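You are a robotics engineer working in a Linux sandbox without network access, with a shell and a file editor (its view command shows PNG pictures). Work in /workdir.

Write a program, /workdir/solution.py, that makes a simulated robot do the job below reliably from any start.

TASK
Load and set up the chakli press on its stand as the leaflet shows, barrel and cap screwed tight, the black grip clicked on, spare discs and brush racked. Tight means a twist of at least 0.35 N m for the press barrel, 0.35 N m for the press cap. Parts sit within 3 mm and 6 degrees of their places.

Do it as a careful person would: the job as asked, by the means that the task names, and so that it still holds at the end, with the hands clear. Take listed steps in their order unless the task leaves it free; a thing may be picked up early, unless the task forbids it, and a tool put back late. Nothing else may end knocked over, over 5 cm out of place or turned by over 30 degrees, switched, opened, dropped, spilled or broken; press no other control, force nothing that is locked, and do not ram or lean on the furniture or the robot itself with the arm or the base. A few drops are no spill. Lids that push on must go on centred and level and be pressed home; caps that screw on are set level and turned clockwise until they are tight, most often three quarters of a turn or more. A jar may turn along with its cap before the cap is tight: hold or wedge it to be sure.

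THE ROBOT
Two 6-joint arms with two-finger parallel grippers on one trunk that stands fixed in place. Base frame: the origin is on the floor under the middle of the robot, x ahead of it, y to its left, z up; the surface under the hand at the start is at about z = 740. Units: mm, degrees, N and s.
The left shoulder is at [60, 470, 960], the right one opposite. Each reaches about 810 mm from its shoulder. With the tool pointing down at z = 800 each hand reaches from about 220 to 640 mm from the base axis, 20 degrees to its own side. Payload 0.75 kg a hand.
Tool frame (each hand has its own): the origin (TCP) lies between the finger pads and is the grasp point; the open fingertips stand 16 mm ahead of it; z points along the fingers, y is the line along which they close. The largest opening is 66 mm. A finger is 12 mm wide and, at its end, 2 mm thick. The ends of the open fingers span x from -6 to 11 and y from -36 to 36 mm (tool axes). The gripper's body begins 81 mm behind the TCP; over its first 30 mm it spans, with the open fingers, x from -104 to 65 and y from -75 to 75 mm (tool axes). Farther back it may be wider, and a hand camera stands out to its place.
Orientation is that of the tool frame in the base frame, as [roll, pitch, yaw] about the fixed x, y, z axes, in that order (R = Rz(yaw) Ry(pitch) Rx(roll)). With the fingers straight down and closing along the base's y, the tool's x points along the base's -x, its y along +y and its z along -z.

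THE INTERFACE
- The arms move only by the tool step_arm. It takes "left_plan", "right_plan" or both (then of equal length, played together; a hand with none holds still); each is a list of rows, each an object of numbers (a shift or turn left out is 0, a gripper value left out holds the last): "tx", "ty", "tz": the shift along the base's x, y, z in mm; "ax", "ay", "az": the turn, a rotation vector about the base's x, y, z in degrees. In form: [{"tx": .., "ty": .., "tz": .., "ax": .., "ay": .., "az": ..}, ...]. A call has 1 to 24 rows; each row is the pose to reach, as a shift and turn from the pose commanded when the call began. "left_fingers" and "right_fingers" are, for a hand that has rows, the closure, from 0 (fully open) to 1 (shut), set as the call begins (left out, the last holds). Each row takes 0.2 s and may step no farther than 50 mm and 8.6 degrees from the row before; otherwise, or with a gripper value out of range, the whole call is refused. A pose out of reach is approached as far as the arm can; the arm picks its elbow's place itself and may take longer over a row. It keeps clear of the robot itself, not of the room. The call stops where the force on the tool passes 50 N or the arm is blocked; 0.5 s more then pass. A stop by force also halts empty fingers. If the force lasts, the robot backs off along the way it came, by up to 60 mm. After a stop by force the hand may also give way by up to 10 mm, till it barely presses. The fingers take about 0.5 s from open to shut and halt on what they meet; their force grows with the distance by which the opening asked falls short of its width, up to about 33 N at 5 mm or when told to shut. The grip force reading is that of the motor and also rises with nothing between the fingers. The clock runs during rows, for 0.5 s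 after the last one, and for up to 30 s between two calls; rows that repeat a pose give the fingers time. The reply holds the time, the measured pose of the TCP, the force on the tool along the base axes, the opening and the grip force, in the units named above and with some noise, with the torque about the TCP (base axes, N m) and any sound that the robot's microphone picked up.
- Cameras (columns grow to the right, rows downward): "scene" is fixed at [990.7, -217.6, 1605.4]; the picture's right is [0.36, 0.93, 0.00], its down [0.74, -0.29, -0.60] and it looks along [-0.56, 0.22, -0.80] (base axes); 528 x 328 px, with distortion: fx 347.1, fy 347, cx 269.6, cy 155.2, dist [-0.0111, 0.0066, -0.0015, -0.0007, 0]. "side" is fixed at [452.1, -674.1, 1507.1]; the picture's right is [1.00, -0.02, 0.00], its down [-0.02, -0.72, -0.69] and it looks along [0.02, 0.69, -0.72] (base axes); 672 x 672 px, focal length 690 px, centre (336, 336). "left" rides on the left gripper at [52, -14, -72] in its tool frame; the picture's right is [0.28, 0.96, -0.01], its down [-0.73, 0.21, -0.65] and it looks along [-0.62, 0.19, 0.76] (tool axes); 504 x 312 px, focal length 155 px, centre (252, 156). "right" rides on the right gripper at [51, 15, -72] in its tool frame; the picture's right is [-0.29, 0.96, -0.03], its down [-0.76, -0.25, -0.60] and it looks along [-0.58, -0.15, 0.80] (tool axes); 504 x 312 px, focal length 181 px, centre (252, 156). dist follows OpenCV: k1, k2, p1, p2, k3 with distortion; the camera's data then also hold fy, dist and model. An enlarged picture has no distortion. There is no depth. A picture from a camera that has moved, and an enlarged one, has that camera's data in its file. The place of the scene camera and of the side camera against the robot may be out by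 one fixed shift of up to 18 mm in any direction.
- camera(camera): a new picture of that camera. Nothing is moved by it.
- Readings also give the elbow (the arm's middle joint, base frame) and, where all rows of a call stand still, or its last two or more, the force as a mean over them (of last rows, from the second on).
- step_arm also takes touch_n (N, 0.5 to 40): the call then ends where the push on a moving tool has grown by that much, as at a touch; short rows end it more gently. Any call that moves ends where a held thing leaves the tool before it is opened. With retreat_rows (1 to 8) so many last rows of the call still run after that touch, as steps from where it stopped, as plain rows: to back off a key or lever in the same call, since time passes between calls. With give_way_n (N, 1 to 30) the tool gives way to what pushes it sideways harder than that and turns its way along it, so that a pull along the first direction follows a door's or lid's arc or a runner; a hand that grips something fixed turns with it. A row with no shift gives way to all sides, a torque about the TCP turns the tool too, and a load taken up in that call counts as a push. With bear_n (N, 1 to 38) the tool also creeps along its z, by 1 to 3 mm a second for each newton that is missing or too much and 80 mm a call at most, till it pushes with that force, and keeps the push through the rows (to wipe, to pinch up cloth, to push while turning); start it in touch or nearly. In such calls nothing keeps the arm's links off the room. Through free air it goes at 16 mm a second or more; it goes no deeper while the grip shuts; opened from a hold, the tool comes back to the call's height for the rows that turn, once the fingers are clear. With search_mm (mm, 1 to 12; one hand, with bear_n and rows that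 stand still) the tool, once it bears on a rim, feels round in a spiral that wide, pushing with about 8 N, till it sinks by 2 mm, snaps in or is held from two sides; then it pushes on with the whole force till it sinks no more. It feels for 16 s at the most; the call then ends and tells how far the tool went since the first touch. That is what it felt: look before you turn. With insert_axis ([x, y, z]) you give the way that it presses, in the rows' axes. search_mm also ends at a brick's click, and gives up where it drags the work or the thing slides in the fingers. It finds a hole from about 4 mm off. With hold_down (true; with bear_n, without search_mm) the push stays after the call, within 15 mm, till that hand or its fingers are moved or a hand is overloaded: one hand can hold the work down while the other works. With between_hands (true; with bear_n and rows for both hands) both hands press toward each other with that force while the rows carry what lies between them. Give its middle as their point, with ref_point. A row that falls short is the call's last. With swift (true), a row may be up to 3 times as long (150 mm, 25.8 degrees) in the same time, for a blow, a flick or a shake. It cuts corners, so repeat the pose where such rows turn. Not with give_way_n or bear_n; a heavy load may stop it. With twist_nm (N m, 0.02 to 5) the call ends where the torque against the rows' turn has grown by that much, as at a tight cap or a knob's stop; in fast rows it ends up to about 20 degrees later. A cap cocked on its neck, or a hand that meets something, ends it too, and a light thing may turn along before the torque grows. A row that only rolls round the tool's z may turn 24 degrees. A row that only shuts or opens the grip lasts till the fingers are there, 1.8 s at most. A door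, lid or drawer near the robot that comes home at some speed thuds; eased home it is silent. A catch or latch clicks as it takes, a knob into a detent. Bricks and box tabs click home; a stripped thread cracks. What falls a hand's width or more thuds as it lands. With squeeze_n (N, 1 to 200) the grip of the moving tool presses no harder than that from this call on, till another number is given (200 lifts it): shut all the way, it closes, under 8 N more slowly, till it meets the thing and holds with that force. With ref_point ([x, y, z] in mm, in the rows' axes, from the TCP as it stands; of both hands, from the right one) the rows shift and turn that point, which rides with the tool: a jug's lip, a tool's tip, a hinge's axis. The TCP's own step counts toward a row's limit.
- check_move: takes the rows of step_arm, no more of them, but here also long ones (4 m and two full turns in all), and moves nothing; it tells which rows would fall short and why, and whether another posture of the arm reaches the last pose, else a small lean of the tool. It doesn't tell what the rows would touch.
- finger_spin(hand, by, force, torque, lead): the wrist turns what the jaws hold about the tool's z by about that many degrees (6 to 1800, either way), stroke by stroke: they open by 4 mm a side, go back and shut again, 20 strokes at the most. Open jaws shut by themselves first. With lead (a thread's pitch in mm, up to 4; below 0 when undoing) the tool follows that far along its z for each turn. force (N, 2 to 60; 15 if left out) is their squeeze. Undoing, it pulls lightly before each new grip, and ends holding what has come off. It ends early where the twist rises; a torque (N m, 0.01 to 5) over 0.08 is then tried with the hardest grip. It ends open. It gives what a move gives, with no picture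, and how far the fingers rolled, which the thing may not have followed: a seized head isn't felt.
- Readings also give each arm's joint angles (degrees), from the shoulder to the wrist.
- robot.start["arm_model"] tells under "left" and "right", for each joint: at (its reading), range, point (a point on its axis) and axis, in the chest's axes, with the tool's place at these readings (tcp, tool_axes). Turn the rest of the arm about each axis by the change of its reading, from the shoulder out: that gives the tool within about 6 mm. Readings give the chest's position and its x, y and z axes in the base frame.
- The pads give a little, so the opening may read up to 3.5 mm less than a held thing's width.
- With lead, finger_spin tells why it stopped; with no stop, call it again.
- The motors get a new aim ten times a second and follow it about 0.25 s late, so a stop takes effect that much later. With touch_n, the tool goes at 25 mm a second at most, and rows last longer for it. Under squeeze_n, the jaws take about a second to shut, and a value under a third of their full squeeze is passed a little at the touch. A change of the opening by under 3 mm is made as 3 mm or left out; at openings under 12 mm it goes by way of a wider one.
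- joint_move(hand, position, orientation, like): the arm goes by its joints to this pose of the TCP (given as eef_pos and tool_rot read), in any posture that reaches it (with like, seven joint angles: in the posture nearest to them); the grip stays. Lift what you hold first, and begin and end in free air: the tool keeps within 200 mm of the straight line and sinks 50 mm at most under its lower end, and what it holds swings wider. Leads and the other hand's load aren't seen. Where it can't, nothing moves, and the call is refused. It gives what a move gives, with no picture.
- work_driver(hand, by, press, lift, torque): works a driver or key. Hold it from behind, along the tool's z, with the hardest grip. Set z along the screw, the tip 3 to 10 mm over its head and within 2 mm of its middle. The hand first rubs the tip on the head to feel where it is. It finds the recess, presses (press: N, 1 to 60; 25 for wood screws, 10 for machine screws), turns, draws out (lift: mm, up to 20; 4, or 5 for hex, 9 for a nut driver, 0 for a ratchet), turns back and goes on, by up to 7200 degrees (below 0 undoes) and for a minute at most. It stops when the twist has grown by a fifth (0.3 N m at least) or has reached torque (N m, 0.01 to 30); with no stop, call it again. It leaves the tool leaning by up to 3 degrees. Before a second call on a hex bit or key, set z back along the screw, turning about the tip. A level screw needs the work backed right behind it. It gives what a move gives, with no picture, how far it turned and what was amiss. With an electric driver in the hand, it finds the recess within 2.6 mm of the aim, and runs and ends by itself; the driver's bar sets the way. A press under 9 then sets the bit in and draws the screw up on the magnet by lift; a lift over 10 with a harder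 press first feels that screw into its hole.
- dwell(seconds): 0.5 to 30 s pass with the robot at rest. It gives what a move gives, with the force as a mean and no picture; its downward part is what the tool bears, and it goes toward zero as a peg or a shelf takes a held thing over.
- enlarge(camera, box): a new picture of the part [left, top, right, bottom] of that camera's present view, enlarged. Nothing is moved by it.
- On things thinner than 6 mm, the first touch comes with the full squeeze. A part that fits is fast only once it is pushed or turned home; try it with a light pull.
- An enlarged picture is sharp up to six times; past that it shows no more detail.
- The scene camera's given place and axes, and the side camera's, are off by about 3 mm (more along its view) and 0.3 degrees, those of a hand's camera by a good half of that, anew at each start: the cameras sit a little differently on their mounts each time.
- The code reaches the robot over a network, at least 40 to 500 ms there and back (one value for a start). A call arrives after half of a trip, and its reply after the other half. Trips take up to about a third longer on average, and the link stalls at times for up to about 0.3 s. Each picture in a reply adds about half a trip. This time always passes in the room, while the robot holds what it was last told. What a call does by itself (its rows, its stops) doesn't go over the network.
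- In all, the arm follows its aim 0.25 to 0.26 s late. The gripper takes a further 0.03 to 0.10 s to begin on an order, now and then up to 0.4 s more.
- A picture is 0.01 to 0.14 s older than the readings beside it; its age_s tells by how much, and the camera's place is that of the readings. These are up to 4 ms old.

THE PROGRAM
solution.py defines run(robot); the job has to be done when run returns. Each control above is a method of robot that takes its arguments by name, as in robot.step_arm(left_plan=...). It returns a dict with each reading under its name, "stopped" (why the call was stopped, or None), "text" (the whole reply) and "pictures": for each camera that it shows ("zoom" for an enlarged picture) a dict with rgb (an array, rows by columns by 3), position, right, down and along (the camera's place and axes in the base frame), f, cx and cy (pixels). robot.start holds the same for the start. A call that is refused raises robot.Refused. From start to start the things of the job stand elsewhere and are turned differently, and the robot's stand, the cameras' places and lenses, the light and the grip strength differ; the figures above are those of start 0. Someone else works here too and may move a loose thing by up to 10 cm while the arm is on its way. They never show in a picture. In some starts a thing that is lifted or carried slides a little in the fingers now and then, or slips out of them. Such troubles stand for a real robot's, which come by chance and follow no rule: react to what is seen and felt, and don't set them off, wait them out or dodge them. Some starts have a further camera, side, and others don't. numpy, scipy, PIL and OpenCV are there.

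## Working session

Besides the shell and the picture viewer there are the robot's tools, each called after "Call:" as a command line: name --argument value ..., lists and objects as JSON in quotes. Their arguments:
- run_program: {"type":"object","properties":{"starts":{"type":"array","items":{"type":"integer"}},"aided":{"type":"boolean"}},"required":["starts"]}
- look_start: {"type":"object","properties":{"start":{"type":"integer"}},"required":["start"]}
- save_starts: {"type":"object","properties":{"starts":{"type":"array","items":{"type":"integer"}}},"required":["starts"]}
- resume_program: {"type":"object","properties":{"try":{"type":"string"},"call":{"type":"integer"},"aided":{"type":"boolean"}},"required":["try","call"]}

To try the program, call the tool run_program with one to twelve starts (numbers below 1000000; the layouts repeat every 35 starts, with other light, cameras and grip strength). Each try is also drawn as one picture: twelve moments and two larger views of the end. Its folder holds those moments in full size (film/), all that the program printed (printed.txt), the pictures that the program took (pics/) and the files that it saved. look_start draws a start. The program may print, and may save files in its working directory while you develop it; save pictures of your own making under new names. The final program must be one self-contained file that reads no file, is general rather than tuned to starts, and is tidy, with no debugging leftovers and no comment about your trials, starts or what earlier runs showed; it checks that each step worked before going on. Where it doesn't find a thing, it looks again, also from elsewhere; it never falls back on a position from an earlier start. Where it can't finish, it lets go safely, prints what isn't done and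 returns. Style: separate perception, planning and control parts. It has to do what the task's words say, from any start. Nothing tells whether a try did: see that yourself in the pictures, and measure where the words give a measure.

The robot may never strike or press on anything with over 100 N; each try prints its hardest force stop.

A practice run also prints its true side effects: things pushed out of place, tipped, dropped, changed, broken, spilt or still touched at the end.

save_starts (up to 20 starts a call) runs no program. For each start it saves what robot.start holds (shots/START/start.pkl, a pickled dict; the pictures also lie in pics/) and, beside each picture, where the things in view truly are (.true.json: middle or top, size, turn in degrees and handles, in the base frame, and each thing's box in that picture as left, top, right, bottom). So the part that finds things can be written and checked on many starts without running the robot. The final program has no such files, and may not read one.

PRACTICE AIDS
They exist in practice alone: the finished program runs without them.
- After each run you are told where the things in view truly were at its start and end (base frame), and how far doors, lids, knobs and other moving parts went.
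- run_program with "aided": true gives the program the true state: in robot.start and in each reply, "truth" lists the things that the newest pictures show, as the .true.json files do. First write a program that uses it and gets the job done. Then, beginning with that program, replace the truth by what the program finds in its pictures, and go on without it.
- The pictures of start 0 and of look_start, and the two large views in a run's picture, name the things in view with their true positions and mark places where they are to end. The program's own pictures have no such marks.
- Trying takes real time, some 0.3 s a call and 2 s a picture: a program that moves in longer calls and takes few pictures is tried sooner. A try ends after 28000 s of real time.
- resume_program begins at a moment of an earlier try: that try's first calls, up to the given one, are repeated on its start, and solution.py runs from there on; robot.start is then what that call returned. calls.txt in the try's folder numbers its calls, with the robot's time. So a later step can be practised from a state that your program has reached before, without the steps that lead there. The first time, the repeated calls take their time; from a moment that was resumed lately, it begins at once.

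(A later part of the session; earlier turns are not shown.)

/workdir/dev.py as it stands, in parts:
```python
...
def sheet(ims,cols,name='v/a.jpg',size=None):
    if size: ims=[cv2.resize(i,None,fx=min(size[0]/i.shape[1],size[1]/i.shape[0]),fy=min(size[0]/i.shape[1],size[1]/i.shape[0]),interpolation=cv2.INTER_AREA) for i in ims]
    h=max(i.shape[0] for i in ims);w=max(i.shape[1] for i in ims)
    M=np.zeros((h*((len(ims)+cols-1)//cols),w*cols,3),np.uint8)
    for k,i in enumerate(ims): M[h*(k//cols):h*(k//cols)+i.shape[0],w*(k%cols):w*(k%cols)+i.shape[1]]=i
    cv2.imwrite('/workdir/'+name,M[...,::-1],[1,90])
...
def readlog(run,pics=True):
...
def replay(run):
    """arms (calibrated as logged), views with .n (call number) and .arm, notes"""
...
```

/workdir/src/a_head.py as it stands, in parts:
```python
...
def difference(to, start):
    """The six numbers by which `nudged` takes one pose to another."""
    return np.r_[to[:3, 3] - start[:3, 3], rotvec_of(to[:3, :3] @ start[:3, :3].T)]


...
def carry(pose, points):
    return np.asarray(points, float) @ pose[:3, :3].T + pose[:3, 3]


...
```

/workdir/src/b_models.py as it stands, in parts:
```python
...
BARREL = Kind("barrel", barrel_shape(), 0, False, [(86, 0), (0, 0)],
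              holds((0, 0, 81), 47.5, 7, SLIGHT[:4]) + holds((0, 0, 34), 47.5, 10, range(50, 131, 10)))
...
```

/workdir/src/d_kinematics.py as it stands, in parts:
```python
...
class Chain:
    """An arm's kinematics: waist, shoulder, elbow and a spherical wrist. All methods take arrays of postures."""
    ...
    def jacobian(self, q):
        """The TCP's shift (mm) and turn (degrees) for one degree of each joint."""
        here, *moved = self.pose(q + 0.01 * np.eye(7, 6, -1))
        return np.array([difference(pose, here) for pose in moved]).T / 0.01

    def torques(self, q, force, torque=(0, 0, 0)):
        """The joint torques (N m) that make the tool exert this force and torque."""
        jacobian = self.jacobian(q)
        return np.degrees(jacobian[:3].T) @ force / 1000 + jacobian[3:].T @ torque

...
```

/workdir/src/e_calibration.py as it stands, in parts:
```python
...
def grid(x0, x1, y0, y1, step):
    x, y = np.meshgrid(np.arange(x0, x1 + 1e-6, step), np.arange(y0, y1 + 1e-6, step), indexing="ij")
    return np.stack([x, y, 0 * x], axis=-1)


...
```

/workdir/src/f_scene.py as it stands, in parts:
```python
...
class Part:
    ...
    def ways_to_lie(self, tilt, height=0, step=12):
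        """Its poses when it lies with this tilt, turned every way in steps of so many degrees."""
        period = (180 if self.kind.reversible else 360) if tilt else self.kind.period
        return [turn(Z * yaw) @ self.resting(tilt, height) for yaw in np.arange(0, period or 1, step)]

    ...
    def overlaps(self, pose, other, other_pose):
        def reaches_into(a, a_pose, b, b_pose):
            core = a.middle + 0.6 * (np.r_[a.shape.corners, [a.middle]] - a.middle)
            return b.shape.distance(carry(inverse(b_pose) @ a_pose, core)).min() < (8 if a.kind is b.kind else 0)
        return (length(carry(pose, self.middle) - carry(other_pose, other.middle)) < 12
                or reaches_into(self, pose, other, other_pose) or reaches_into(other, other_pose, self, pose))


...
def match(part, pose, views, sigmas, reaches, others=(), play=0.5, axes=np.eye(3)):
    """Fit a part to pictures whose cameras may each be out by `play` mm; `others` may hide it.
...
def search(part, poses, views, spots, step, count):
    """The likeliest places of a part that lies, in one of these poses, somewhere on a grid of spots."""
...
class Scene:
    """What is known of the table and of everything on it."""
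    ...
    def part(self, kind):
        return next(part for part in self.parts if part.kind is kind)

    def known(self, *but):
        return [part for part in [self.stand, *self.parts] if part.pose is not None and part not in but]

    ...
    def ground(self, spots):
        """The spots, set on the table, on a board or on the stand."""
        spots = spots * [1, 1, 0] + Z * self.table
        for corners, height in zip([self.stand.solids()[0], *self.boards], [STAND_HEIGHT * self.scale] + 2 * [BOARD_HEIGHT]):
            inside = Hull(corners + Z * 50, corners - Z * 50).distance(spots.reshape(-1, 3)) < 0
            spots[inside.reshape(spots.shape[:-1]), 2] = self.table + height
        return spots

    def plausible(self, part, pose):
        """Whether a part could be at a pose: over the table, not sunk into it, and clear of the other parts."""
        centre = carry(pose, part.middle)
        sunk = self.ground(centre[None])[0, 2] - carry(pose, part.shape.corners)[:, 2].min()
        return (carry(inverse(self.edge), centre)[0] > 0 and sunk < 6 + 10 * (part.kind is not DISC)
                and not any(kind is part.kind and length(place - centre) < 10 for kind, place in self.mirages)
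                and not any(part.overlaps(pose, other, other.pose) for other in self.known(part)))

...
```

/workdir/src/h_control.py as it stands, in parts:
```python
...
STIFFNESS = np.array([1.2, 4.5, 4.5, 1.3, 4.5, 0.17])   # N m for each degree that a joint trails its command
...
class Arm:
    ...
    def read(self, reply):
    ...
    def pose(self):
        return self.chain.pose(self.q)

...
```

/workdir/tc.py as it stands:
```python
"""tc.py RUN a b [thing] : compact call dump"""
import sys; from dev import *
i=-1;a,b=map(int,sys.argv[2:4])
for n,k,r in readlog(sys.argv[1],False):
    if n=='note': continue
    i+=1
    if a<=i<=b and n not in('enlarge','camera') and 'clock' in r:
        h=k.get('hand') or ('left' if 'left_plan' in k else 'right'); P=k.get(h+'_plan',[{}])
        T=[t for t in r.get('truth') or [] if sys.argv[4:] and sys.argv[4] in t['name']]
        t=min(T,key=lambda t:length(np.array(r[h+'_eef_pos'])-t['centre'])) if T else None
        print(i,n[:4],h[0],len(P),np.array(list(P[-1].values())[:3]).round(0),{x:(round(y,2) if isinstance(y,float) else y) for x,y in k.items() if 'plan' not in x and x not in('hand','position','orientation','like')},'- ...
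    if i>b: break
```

View /workdir/v/a.jpg

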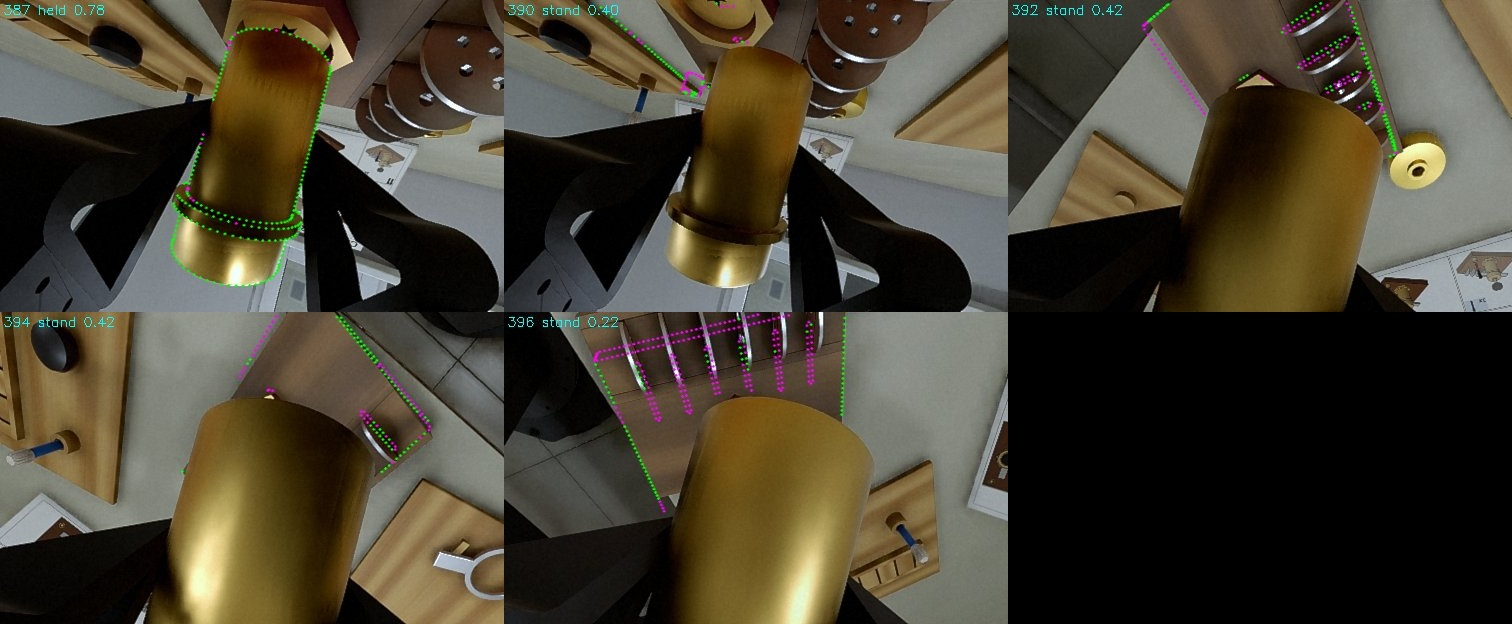

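```bash
cd /workdir && cat dev.py | head -80; cat > /tmp/a.py <<'E'
import sys; sys.path.insert(0,'/workdir')
from dev import *
i=-1
for n,k,r in readlog('030_start15',False):
    if n=='note': continue
    i+=1
    if i==388:
        for row in k['left_plan']: print(np.round(list(row.values()),1))
        print(r['text'])
    if i in (386,388,389):
        for t in r['truth']:
            if t['name'].split()[-1] in('barrel','ring') or 'disc' in t['name']: print(i,t['name'],t['centre'],t['yaw'],t['tilt'])
E
python /tmp/a.py; ./lg 030_start5 573 604; python tc.py 030_start5 580 596 plunger
```

```text
import os
os.environ['OPENBLAS_NUM_THREADS']='1'
import glob,pickle,json,time,itertools
for _f in sorted(glob.glob('/workdir/src/[a-y]_*.py')): exec(compile(open(_f).read(),_f,'exec'))
np.set_printoptions(precision=2,suppress=True,linewidth=170)
from scipy.spatial.transform import Rotation as Rot
def rpose(r,h):
    P=shift(r[h+'_eef_pos']); P[:3,:3]=Rot.from_euler('xyz',r[h+'_tool_rot'],degrees=True).as_matrix(); return P
def draw(view,contours,sc=1,text=''):
    im=cv2.resize(view.rgb,None,fx=sc,fy=sc,interpolation=cv2.INTER_CUBIC)
    for c in contours:
        for u,s in zip(c.pixels,c.support()):
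            cv2.circle(im,tuple((((u+.5)*sc-.5)*16).astype(int)),12,(0,255,0) if s>.4 else (255,0,255),-1,cv2.LINE_AA,4)
    cv2.putText(im,text,(3,14),0,.45,(0,255,255),1)
    return im
def sheet(ims,cols,name='v/a.jpg',size=None):
    if size: ims=[cv2.resize(i,None,fx=min(size[0]/i.shape[1],size[1]/i.shape[0]),fy=min(size[0]/i.shape[1],size[1]/i.shape[0]),interpolation=cv2.INTER_AREA) for i in ims]
    h=max(i.shape[0] for i in ims);w=max(i.shape[1] for i in ims)
    M=np.zeros((h*((len(ims)+cols-1)//cols),w*cols,3),np.uint8)
    for k,i in enumerate(ims): M[h*(k//cols):h*(k//cols)+i.shape[0],w*(k%cols):w*(k%cols)+i.shape[1]]=i
    cv2.imwrite('/workdir/'+name,M[...,::-1],[1,90])
def S(s): return np.diag([s,s,s,1.])
def note(*a): pass
def say(*a): print(*[round(float(x),2) if isinstance(x,(float,np.floating)) else x for x in a])
def show(*a): pass
def readlog(run,pics=True):
    if not os.path.isdir(run): run=glob.glob(f'/workdir/runs/{run}')[0]
    f=open(run+'/log.pkl','rb')
    while True:
        try: n,k,r=pickle.load(f)
        except Exception: return
        if n!='note' and pics:
            for p in (r.get('pictures') or {}).values(): p['rgb']=cv2.imdecode(np.frombuffer(p['rgb'],np.uint8),1)
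        yield n,k,r
def plot(series,title='',size=(480,330),lines=False,xl=None,yl=None):
    im=np.full((size[1],size[0],3),255,np.uint8); A=np.vstack([np.c_[x,y] for x,y in series]); lo,hi=A.min(0),A.max(0)
    if xl: lo[0],hi[0]=xl
    if yl: lo[1],hi[1]=yl
    f=lambda p:(np.array([30,size[1]-18])+(np.array(p)-lo)/(hi-lo+1e-9)*[size[0]-40,-size[1]+30]).astype(int)
    for a in (0,1):
        r=(hi[a]-lo[a])/5+1e-9; st=10**np.floor(np.log10(r)); st*=5 if r/st>5 else 2 if r/st>2 else 1
        for t in np.arange(np.ceil(lo[a]/st),hi[a]/st)*st:
            p,q=lo.copy(),hi.copy(); p[a]=q[a]=t; cv2.line(im,f(p),f(q),(220,220,220) if abs(t)>1e-9 else (120,120,120)); cv2.putText(im,f'{t:.3g}',f(p)+([-8,13] if a==0 else [-29,3]),0,.33,(0,0,0))
    for (x,y),c in zip(series,itertools.cycle([(220,0,0),(0,0,220),(0,160,0),(200,120,0),(160,0,160),(0,160,160)])):
        P=f(np.c_[x,y])
        for p in P: cv2.circle(im,p,1,c,-1)
        if lines: cv2.polylines(im,[P.astype(np.int32)],False,c)
    cv2.putText(im,title,(40,14),0,.45,(0,0,0)); return im
class Stub: pass
def views009(run):
    V=[];tag=None
    for n,k,r in readlog(run):
        if n=='start': rb=Stub(); rb.start=r; A={h:Arm(rb,h) for h in('left','right')}
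        if n=='note' and k!='lag': tag=k
        if n!='note' and 'left_eef_pos' in r: last=r
        if n=='enlarge':
            a=A[k['camera']]; a.read(last); v=View(r['pictures']['zoom']); v.arm=a; v.joints=a.measured; v.gap=a.gap; v.tag=tag; V.append(v)
    return A,V,rb.start
def seat(v):
    a=v.arm; v.pose=a.chain.pose(v.joints+a.offsets)@a.mount; v.blockers=[(fingers_shape(round(v.gap)),inverse(a.mount),1.0)]; return v
def cal009(s):
    A,V,st=views009(f'009_start{s}'); stand,scale,c=pickle.load(open(f'/workdir/runs/009_start{s}/cal.pkl','rb'))
    for h,a in A.items(): a.offsets,a.mount=c[h]
    return A,[seat(v) for v in V],stand,scale
S009=[1,2,8,10,13,15,17,19,21,22,25,32]

def replay(run):
    """arms (calibrated as logged), views with .n (call number) and .arm, notes"""
    V=[];N={};i=-1
    for n,k,r in readlog(run):
        if n=='note': N.setdefault(k,[]).append((i,*r)); continue
        i+=1
        if n=='start': rb=Stub(); rb.start=r; A={h:Arm(rb,h) for h in('left','right')}; N['start']=r
        if 'left_eef_pos' in r: last=r
        if n=='enlarge' and k['camera'] in A:
            a=A[k['camera']]; a.read(last); v=View(r['pictures']['zoom']); v.arm=a; v.joints=a.measured; v.gap=a.gap; v.n=i; v.truth=r.get('truth'); V.append(v)
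    for h,a in A.items(): a.offsets,a.mount=N['cal'][0][3][h]
    return A,[seat(v) for v in V],N
386 steel press disc [352.0, -33.0, 768.0] 86.0 90
386 steel press disc [381.0, -35.0, 768.0] 86.0 90
386 steel press disc [411.0, -35.0, 768.0] 86.0 90
386 steel press disc [440.0, -38.0, 768.0] 86.0 90
386 steel press disc [468.0, -39.0, 768.0] 86.0 90
386 steel press disc [497.0, -43.0, 768.0] 86.0 90
386 six sided press ring [419.0, -117.0, 761.0] 56.0 0
386 brass star disc [420.0, -118.0, 759.0] 125.0 0
386 blue disc brush [570.0, -284.0, 788.0] -69.0 0
386 press barrel [414.0, -116.0, 826.0] 125.0 1
[ 1.5  3.2 24.9 -0.8 -0.3  0.3]
[ 3.4 14.6 37.9 -1.2 -0.5  0.5]
[ 4.6 32.4 42.3 -1.1 -0.7  0.6]
[ 4.1 51.1 40.5 -1.  -0.6  0.6]
[ 2.6 65.7 39.  -0.9 -0.4  0.5]
[ 1.2 74.3 38.1 -0.9 -0.2  0.4]
[ 1.  75.5 36.2 -0.9 -0.2  0.4]
[ 1.  75.5 36.2 -0.9 -0.2  0.4]
clock: 728.7
left_eef_pos: [402.0, -40.8, 817.9]
left_tool_rot: [177.2, 46.9, 152.9]
left_ft_force: [7.1, -21.0, -17.5]
left_ft_torque: [0.03, 0.0, 0.12]
left_finger_gap: 48.0
left_grasp_force: 32.2
left_joint angles: [65.3, 45.2, 0.0, 80.4, -63.9, 33.0, 88.7]
left_elbow: [166.1, 237.9, 1129.1]
right_eef_pos: [335.6, -573.9, 999.6]
right_tool_rot: [179.9, -1.3, 160.2]
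right_ft_force: [5.6, -1.7, 1.0]
right_ft_torque: [-0.07, -0.05, 0.01]
right_finger_gap: 66.0
right_grasp_force: 0.1
right_joint angles: [-20.7, -9.9, 0.0, 112.8, 0.1, 78.5, -1.0]
right_elbow: [66.0, -471.8, 1266.1]
left joints allow a turn about the tool's z of: [260.0, -80.0]
chest position: [-0.1, 0.1, 959.9]
chest axes: [[1.0, 0.0, 0.0], [0.0, 1.0, 0.0], [0.0, 0.0, 1.0]]
388 steel press disc [351.0, 14.0, 767.0] 80.0 90
388 steel press disc [380.0, 10.0, 767.0] 80.0 90
388 steel press disc [407.0, 8.0, 771.0] 80.0 86
388 steel press disc [437.0, 1.0, 767.0] 80.0 90
388 steel press disc [465.0, -3.0, 768.0] 80.0 90
388 steel press disc [493.0, -10.0, 767.0] 80.0 90
388 six sided press ring [409.0, -75.0, 761.0] 50.0 0
388 brass star disc [409.0, -77.0, 759.0] 120.0 0
388 blue disc brush [570.0, -284.0, 788.0] -69.0 0
388 press barrel [405.0, -40.0, 821.0] 124.0 3
389 steel press disc [351.0, 14.0, 767.0] 80.0 90
389 steel press disc [380.0, 10.0, 767.0] 80.0 90
389 steel press disc [408.0, 4.0, 768.0] 80.0 90
389 steel press disc [437.0, 1.0, 767.0] 80.0 90
389 steel press disc [465.0, -3.0, 768.0] 80.0 90
389 steel press disc [493.0, -10.0, 767.0] 80.0 90
389 six sided press ring [409.0, -75.0, 761.0] 50.0 0
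389 brass star disc [409.0, -77.0, 759.0] 120.0 0
389 blue disc brush [570.0, -284.0, 788.0] -69.0 0
389 press barrel [415.0, -38.0, 847.0] 125.0 1
573 see plunger 0.73 800 [-0.8 0.0 -0.0] [-0.1 0.0 -0.0]
573 SITS plunger [0.23 -30.4 61.1] [-0.2 0.1 2.6] 0.43
573 STEP wing grip 1.2 left [39.5 0. 3.] [-0.14 0. -0.9] False [30. 18. 127. -11. 40. 130.]
576 see wing grip 0.65 705 [0.1 -0.4 -1.0] [-0.0 -0.4 0.0]
578 see wing grip 0.63 637 [0.1 -0.3 0.4] [-0.0 0.0 -0.0]
578 see wing grip 0.64 1342 [0.0 -0.2 0.3] [-0.1 -0.2 -0.0]
579 settle [-0.02 -0.9 -0.3 -0.2 -0.0 0.0]
581 closed wing grip gap 17.2 of 16.7 [0.67 -0.5 -0.3 0.0 0.2 -0.0]
583 held wing grip 0.47 335 17.2 [0.7 -0.2 -0.6] [-0.4 0.3 0.1]
583 lookout [-40.08 11.0 -9.7]
585 see stand 0.64 [89] [0.7 -0.1 -0.2 -0.0]
586 see barrel 0.63 457 [-0.4 -0.0 0.] [-0. 0. -0.0]
588 settle [-0.43 0.1 -2.4 0.0 0.0 0.2]
589 rim 0 [-0.53 0.1 -3.0] [0.2 -0.0 0.1]
590 down 2 [-0.39 -0.0 1.9 -0.0 -0.2 0.1]
596 see stand 0.67 [202] [-0.1 0.1 -0.0 0.0]
599 see wing grip 0.65 1092 [0.5 -0.1 0.1] [-0.7 -0.1 0.8]
599 SITS wing grip [0.17 -30.3 72.8] [0.2 -0.0 2.3] 1.36
601 see stand 0.75 [71] [-0.8 0.1 0.3 0.0]
604 see plunger 0.36 822 [-0.2 -0.1 -0.6] [-1.7 0.1 0.0]
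604 STEP cap 0.8 left [0. 0. 10.] [0. 0. -1.] False [28. 34. 98. 0. 48. -1.]
580 step l 7 [  0.   0. -12.] {} -> [337.9, 337.2, 782.7] F [2.1, -1.4, 3.5] gap 36.7 0.1  ([353.0, 15.0, 878.0], 176.0, 0)
581 step l 4 [0. 0. 0.] {'left_fingers': 1.0, 'squeeze_n': 200} -> [337.8, 337.8, 782.5] F [3.2, -1.7, 6.3] gap 17.2 33.2  ([353.0, 15.0, 878.0], 176.0, 0)
582 step l 23 [ -22. -313.  113.] {} -> [314.9, 27.4, 890.6] F [-1.1, 2.3, 1.4] gap 17.2 33.0  ([353.0, 15.0, 878.0], 176.0, 0)
584 step l 10 [41.  3. 14.] {} -> [357.5, 29.2, 906.5] F [1.1, -1.5, 3.0] gap 17.2 33.2  ([351.0, 10.0, 878.0], 176.0, 7)
587 step l 10 [-42.  -2. -15.] {} -> [313.5, 27.7, 889.1] F [0.6, 0.1, 1.9] gap 17.2 32.8  ([351.0, 10.0, 878.0], 176.0, 7)
588 step l 5 [  5.   0. -11.] {} -> [316.8, 26.8, 876.7] F [1.9, -2.8, 1.4] gap 17.2 33.2  ([351.0, 10.0, 878.0], 176.0, 6)
589 step l 6 [ 0. -0. -7.] {} -> [316.8, 26.9, 872.0] F [1.3, -1.4, 2.0] gap 17.2 32.8  ([351.0, 10.0, 878.0], 176.0, 6)
590 step l 6 [ -1.   1. -18.] {} -> [316.9, 26.6, 859.8] F [-1.1, -0.3, 14.1] gap 17.2 33.1  ([351.0, 10.0, 878.0], 176.0, 6)
591 step l 2 [ 0. -4. 15.] {} -> [316.7, 26.6, 859.8] F [-1.0, 1.2, 3.0] gap 17.2 33.2  ([351.0, 10.0, 878.0], 176.0, 6)
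592 step l 3 [0. 0. 0.] {'left_fingers': 0.44} -> [316.7, 26.6, 859.8] F [-1.4, 1.5, -1.7] gap 36.3 0.1  ([351.0, 10.0, 878.0], 176.0, 6)
593 step l 7 [ 0. -1. 34.] {} -> [317.3, 27.0, 883.9] F [0.5, -0.6, -4.0] gap 36.3 0.1  ([351.0, 10.0, 878.0], 176.0, 6)
594 step l 7 [-10.   4.  59.] {} -> [309.5, 29.8, 943.1] F [0.7, -0.6, -4.1] gap 36.3 0.0  ([351.0, 10.0, 878.0], 176.0, 6)
595 step l 9 [ 27.  -5. -14.] {} -> [336.1, 23.4, 947.0] F [-2.1, 4.2, 1.6] gap 36.3 0.1  ([351.0, 10.0, 878.0], 176.0, 6)
```

```bash
cd /workdir; ./lg 030_start4 380 | cut -c1-140 | head -30; ./lg 030_start23 | grep -n -A8 "STEP dough" | tail -3; ./lg 030_start23 | tail -12 | cut -c1-140; cat > /tmp/a.py <<'E'
import sys; sys.path.insert(0,'/workdir')
from dev import *
A,V,N=replay('030_start4')
_,stand,scale,_=N['cal'][0]
sc=Scene(stand,scale); _,sc.boards,sc.edge,P=N['scene'][0]
for p,q in zip(sc.parts,P): p.pose=q
print([v.n for v in V if v.n>386])
b=sc.part(BARREL); b.pose=None
VV=[v for v in V if v.n>386]
for vs in (VV[:4],VV[4:20],VV[20:36]):
    spots=sc.ground(grid(220,720,-600,620,5))
    for m in sorted(search(b,b.ways_to_lie(86,0),vs,spots,5,9),key=lambda m:-m.evidence)[:3]:
        print(carry(m.pose,b.middle),m.pose[:3,2],round(m.score,2),m.shown,sc.plausible(b,m.pose),[o.name for o in sc.known(b) if b.overlaps(m.pose,o,o.pose)])
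    print()
E
python /tmp/a.py
```

```text
380 see barrel 0.7 682 [-0.07 -0.4 -0.3] [-1.8 0.2 -0.3]
382 see barrel 0.72 677 [0.1 0.0 -0.0] [-1.6 0.2 0.0]
382 see barrel 0.71 1362 [0.0 0.0 -0.0] [-1.6 0.2 0.0]
383 settle [-0.73 0.0 -0.6 0.0 0.0 -0.0]
385 closed barrel gap 45.0 of 45.48 [-0.5 -0.0 0.0 -0. 0.0 0.0]
386 STOPPED step_arm stopped in row 10 (left hand): the held thing left the tool; the commanded pose is now the measured one
386 MISHAP the left arm was stopped: stopped in row 10 (left hand): the held thing left the tool; the commanded pose is now the measured one
390 resync False [0.73 0.5 -2.4 0.2 0.1 0.0]
468 END mem 206
276-534 held dough 0.63 325 31.7 [-0.5 0.2 1.2] [-0.7 0.0 -1.4]
277-534 lookout [0. 0. 0.]
278-535 see stand 0.71 [117] [-0.3 0.7 1.7 -0.1]
534 held dough 0.63 325 31.7 [-0.5 0.2 1.2] [-0.7 0.0 -1.4]
534 lookout [0. 0. 0.]
535 see stand 0.71 [117] [-0.3 0.7 1.7 -0.1]
536 see barrel 0.65 552 [0.6 -0.5 0.] [0. 0. -0.0]
537 settle [0.72 0.1 0.8 -0.0 -0.1 0.0]
538 rim 0 [-1.25 -0.6 -3.3] [-0.0 -0.0 -0.1]
539 settle [0.46 1.3 -0.3 0.2 0.1 0.0]
541 settle [0.91 -0.0 0.3 0.0 0.0 -0.0]
543 settle [-0.24 -0.1 0.3 0.1 0.0 0.0]
550 see stand 0.77 [245] [0.0 -0.4 -1.0 0.2]
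553 see dough 0.36 57 [-2.4 0.5 -0.0] [0.3 -1.2 -0.]
632 END mem 261
[393, 395, 397, 399, 401, 403, 405, 407, 409, 411, 413, 415, 419, 421, 423, 425, 427, 429, 431, 433, 435, 437, 439, 441, 443, 445, 447, 449, 453, 455, 457, 459, 461, 463, 465, 467]
[571.29 269.07 784.97] [ 0.21 -0.97  0.07] 0.68 1877.5 False ['plunger']
[571.42 269.09 784.66] [-0.21  0.97 -0.07] 0.52 1875.0 False ['plunger']
[566.84 289.76 783.03] [-0.24  0.97 -0.  ] 0.37 1307.5 False ['plunger']

[571.2  269.82 784.26] [ 0.22 -0.97  0.06] 0.72 1782.5 False ['plunger']
[306.58 -93.02 766.96] [0.01 0.99 0.16] 0.49 1515.0 True []
[ 299.15 -158.11  771.81] [0.01 0.99 0.17] 0.44 1162.5 True []

[570.73 269.6  784.36] [ 0.21 -0.97  0.07] 0.7 1720.0 False ['plunger']
[308.48 -63.44 769.03] [-0.04 -0.99  0.13] 0.37 775.0 True []
[304.88 -35.13 772.57] [-0.02 -1.    0.06] 0.38 1140.0 True []
```

```bash
cd /workdir && for r in runs/030_* runs/028_*; do echo -n "$(basename $r) "; grep -B1 "SITS dough" $r/log.txt | head -1 | cut -c1-90; echo; done | grep see; ./ovs 030_start23 r551 553 030_start5 r521 523
```

```text
030_start13 [557 1028s cpu57]   see dough 0.81 187 [-0.84  0.26 -0.63] [0.33 0.12 0.  ]
030_start14 [522 886s cpu41]   see dough 0.72 192 [-0.61  0.23 -2.99] [-0.07  0.52  0.03]
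030_start17 [496 934s cpu36]   see dough 0.72 200 [ 0.61 -0.04 -1.98] [ 0.28  0.14 -0.  ]
030_start20 [522 968s cpu36]   see dough 0.68 185 [-0.12  1.2  -0.04] [-0.58 -0.03  0.02]
030_start22 [471 953s cpu41]   see dough 0.65 195 [-0.78  0.01 -0.67] [-0.17  0.56  0.01]
030_start5 [523 924s cpu33]   see dough 0.79 187 [-0.42 -0.38 -0.12] [-0.03  0.17  0.01]
030_start7 [478 878s cpu32]   see dough 0.68 195 [ 0.15 -0.6  -0.31] [-0.35  0.33  0.01]
030_start8 [527 1027s cpu40]   see dough 0.73 197 [ 0.18 -0.18 -1.13] [-0.27  0.68  0.02]
028_start11 [497 897s cpu44]   see dough 0.92 195 [-0.49 -0.22 -3.38] [-0.01 -0.05  0.01]
028_start18 [728 1268s cpu45]   see dough 0.82 195 [-0.78  0.3   0.36] [0.05 0.56 0.02]
028_start19 [524 912s cpu41]   see dough 0.56 45 [ 0.18 -0.54 -3.18] [ 0.01 -0.13 -0.  ]
028_start21 [674 1242s cpu62]   see dough 0.85 187 [-0.06  0.02 -1.86] [0.11 0.16 0.01]
028_start6 [474 828s cpu34]   see dough 0.76 187 [-0.28 -0.07  0.36] [0.06 0.26 0.  ]Traceback (most recent call last):
  File "/workdir/./ovs", line 8, in <module>
    im=cv2.imread(f[0]); k=min(504/im.shape[1],312/im.shape[0]); im=cv2.resize(im,None,fx=k,fy=k,interpolation=cv2.INTER_AREA); o=np.zeros((312,504,3),np.uint8); o[:im.shape[0],:im.shape[1]]=im; ims.append(o)
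                  ~^^^
IndexError: list index out of range
```

View /workdir/v/a.jpg

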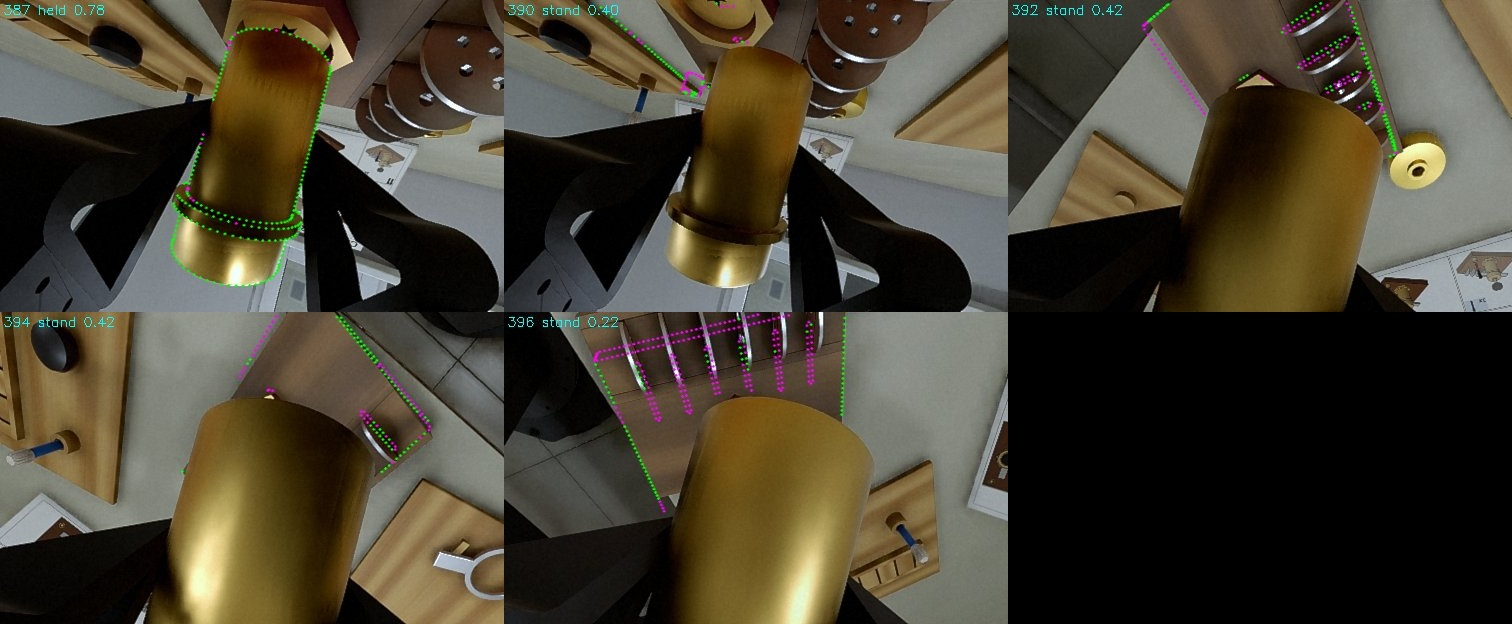

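```bash
cd /workdir && ls runs/030_start23/pics | tail -3; cat > raw.py <<'E'
"""raw.py RUN n n .. [RUN n ..] : sheet of logged pictures"""
import sys; from dev import *
want={};ims=[]
for a in sys.argv[1:]:
    if 'start' in a: run=a
    else: want.setdefault(run,[]).append(int(a))
for run,ns in want.items():
    i=-1
    for n,k,r in readlog(run,False):
        if n=='note': continue
        i+=1
        if i in ns and r.get('pictures'):
            im=cv2.imdecode(np.frombuffer(list(r['pictures'].values())[0]['rgb'],np.uint8),1); cv2.putText(im,f'{run} {i}',(3,14),0,.45,(0,255,255),1); ims.append(im)
        if i>max(ns): break
sheet(ims,2 if len(ims)==4 else min(3,len(ims)))
E
python raw.py 030_start23 551 553 030_start5 521 523
```

```text
682_zoom.png
684_zoom.json
684_zoom.png
```

View /workdir/v/a.jpg

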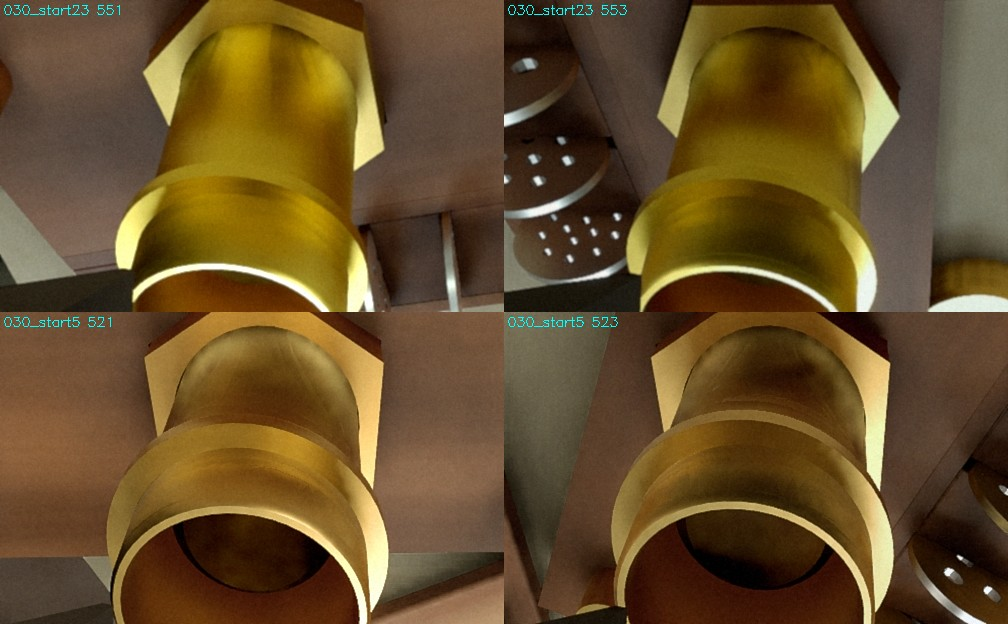

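```bash
cd /workdir && cat > exp/sag.py <<'E'
import sys,re; sys.path.insert(0,'/workdir')
from dev import *
R={}
for run in sorted(sum((glob.glob(f'/workdir/runs/{p}_*') for p in sys.argv[1:]),[])):
    L=open(run+'/log.txt').read().splitlines()
    closed={}
    for a,b in zip(L,L[1:]):
        m=re.match(r'\[(\d+).*closed (.*) gap',a); h=re.match(r'\[(\d+).*held',b)
        if m and h: closed[int(h[1])-1]=m[2]
    i=-1
    for n,k,r in readlog(run,False):
        if n=='start':
            C={h:Chain(r['arm_model'][h],r[h+'_eef_pos']) for h in('left','right')}
        if n!='note': i+=1
        elif k=='lag' and i in closed:
            h,q,d,lag,goal,dq,speed,_=r
            e=difference(C[h].pose(q),C[h].pose(goal))
            c=(C[h].jacobian(q)@(C[h].torques(q,Z)/STIFFNESS))[2]
            R.setdefault(closed[i],[]).append((e[2],e[2]/c))
for k,v in R.items():
    v=np.array(v); print(k,len(v),'dz',np.percentile(v[:,0],[0,10,50,90]),'N',np.percentile(v[:,1],[10,50,90]))
E
python exp/sag.py 030 028
```

```text
spare disc 149 dz [-4.42 -1.63 -0.33  0.91] N [-1.08 -0.21  0.58]
ring 22 dz [-2.83 -2.36 -0.92  0.57] N [-1.23 -0.53  0.3 ]
star disc 21 dz [-2.47 -1.56 -0.49  0.12] N [-0.81 -0.4   0.09]
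barrel 21 dz [-5.74 -4.91 -2.58 -1.36] N [-2.66 -1.74 -0.84]
dough 17 dz [-3.42 -2.12 -0.26  1.1 ] N [-1.43 -0.15  0.54]
plunger 13 dz [-4.08 -3.03 -0.32  0.59] N [-1.88 -0.17  0.38]
wing grip 13 dz [-2.23 -1.98 -0.38  0.22] N [-1.2  -0.28  0.17]
cap 13 dz [-3.99 -3.73 -1.95  0.54] N [-2.28 -1.13  0.27]
black grip 20 dz [-2.48 -1.25 -0.06  0.96] N [-0.74 -0.04  0.48]
brush 15 dz [-2.07 -1.49  0.18  1.17] N [-0.94  0.13  0.83]
```

```bash
cd /workdir && for r in runs/0[12][0-9]_* runs/030_*; do [ -f $r/log.txt ] && awk -v r=$(basename $r) '/closed/{c=$0} /STOPPED.*left the tool|slipped out/{print r, c; print "     ", $0}' $r/log.txt | cut -c1-110; done; echo; for r in runs/02[6-9]_* runs/030_*; do python - $r <<'E'
import sys,re,numpy as np
for l in open(sys.argv[1]+'/log.txt'):
    m=re.match(r'\[(\d+).*held (\D+) [\d.]+ \d+ [\d.]+ \[(.*)\] \[(.*)\]',l)
    if m:
        a,b=(np.array(x.split(),float) for x in (m[3],m[4]))
        if np.abs(a).max()>3 or np.abs(b).max()>6: print(sys.argv[1][5:],m[1],m[2],a.round(),b.round())
E
done
```

```text
011_start33 [268 483s cpu33]   closed ring gap 57.7 of 58.37 [-0.14 -0.48 -0.46  0.   -0.03  0.25]
      [269 486s cpu33] STOPPED step_arm stopped in row 12 (left hand): the held thing left the tool; the comma
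026_start33 [480 876s cpu35]   closed cap gap 55.8 of 56.41 [ 2.21  1.15  0.56  0.1   0.44 -0.05]
      [481 878s cpu35] STOPPED step_arm stopped in row 6 (left hand): the held thing left the tool; the comman
027_start25 [440 778s cpu40]   closed ring gap 58.5 of 59.04 [-0.58 -0.21 -0.21 -0.05 -0.03 -0.17]
      [441 780s cpu40] STOPPED step_arm stopped in row 5 (left hand): the held thing left the tool; the comman
028_start7 [281 498s cpu36]   closed spare disc gap 41.8 of 43.13 [ 1.16  1.   -0.63 -0.07  0.26  0.58]
      [282 502s cpu36] STOPPED step_arm stopped in row 13 (right hand): the held thing left the tool; the comm
030_start0 [129 220s cpu23]   closed stand gap 53.2 of 54.3 [ 0.12 -0.63 -0.31  0.11 -0.06 -0.03]
      [186 305s cpu30] STOPPED step_arm stopped in row 6 (right hand): the held thing left the tool; the comma
030_start15 [146 280s cpu26]   closed cap gap 57.6 of 58.12 [ 0.04  0.26 -0.8   0.06  0.05  0.04]
      [147 283s cpu26] STOPPED step_arm stopped in row 5 (left hand): the held thing left the tool; the comman
030_start4 [385 692s cpu40]   closed barrel gap 45.0 of 45.48 [-0.52 -0.09  0.02 -0.    0.06  0.02]
      [386 695s cpu40] STOPPED step_arm stopped in row 10 (left hand): the held thing left the tool; the comma

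026_start33 381 plunger [1. 0. 4.] [-0. -2.  0.]
026_start33 415 plunger [ 3.  0. -1.] [ 0. 11. -0.]
027_start1 712 plunger [2. 0. 5.] [ 0.  0. -0.]
027_start13 182 spare disc [ 1.  0. -6.] [-5. 36.  1.]
027_start13 199 spare disc [ 1.  0. -7.] [-5. 24.  1.]
027_start13 216 spare disc [ 1.  0. -6.] [-5. 24.  1.]
027_start13 233 spare disc [ 1.  1. -5.] [-5. 24.  1.]
027_start13 250 spare disc [ 1.  0. -8.] [-5. 36.  1.]
027_start13 269 spare disc [ 1.  0. -7.] [-5. 36.  1.]
027_start22 400 barrel [-4.  1. -2.] [-2. -6. -1.]
027_start25 373 spare disc [-3.  1.  1.] [ 1.  0. -0.]
027_start9 588 wing grip [-2. -0. -4.] [ -0. -11.   0.]
028_start0 341 ring [1. 0. 3.] [0. 3. 0.]
028_start3 387 ring [-1.  0.  6.] [ 0. -0. -0.]
030_start14 499 dough [-4.  0. -3.] [ 0. -1. -1.]
030_start22 334 barrel [ 0. -0.  3.] [1. 4. 0.]
030_start5 634 cap [ 3. -0.  0.] [ -0. -38.  -0.]
```

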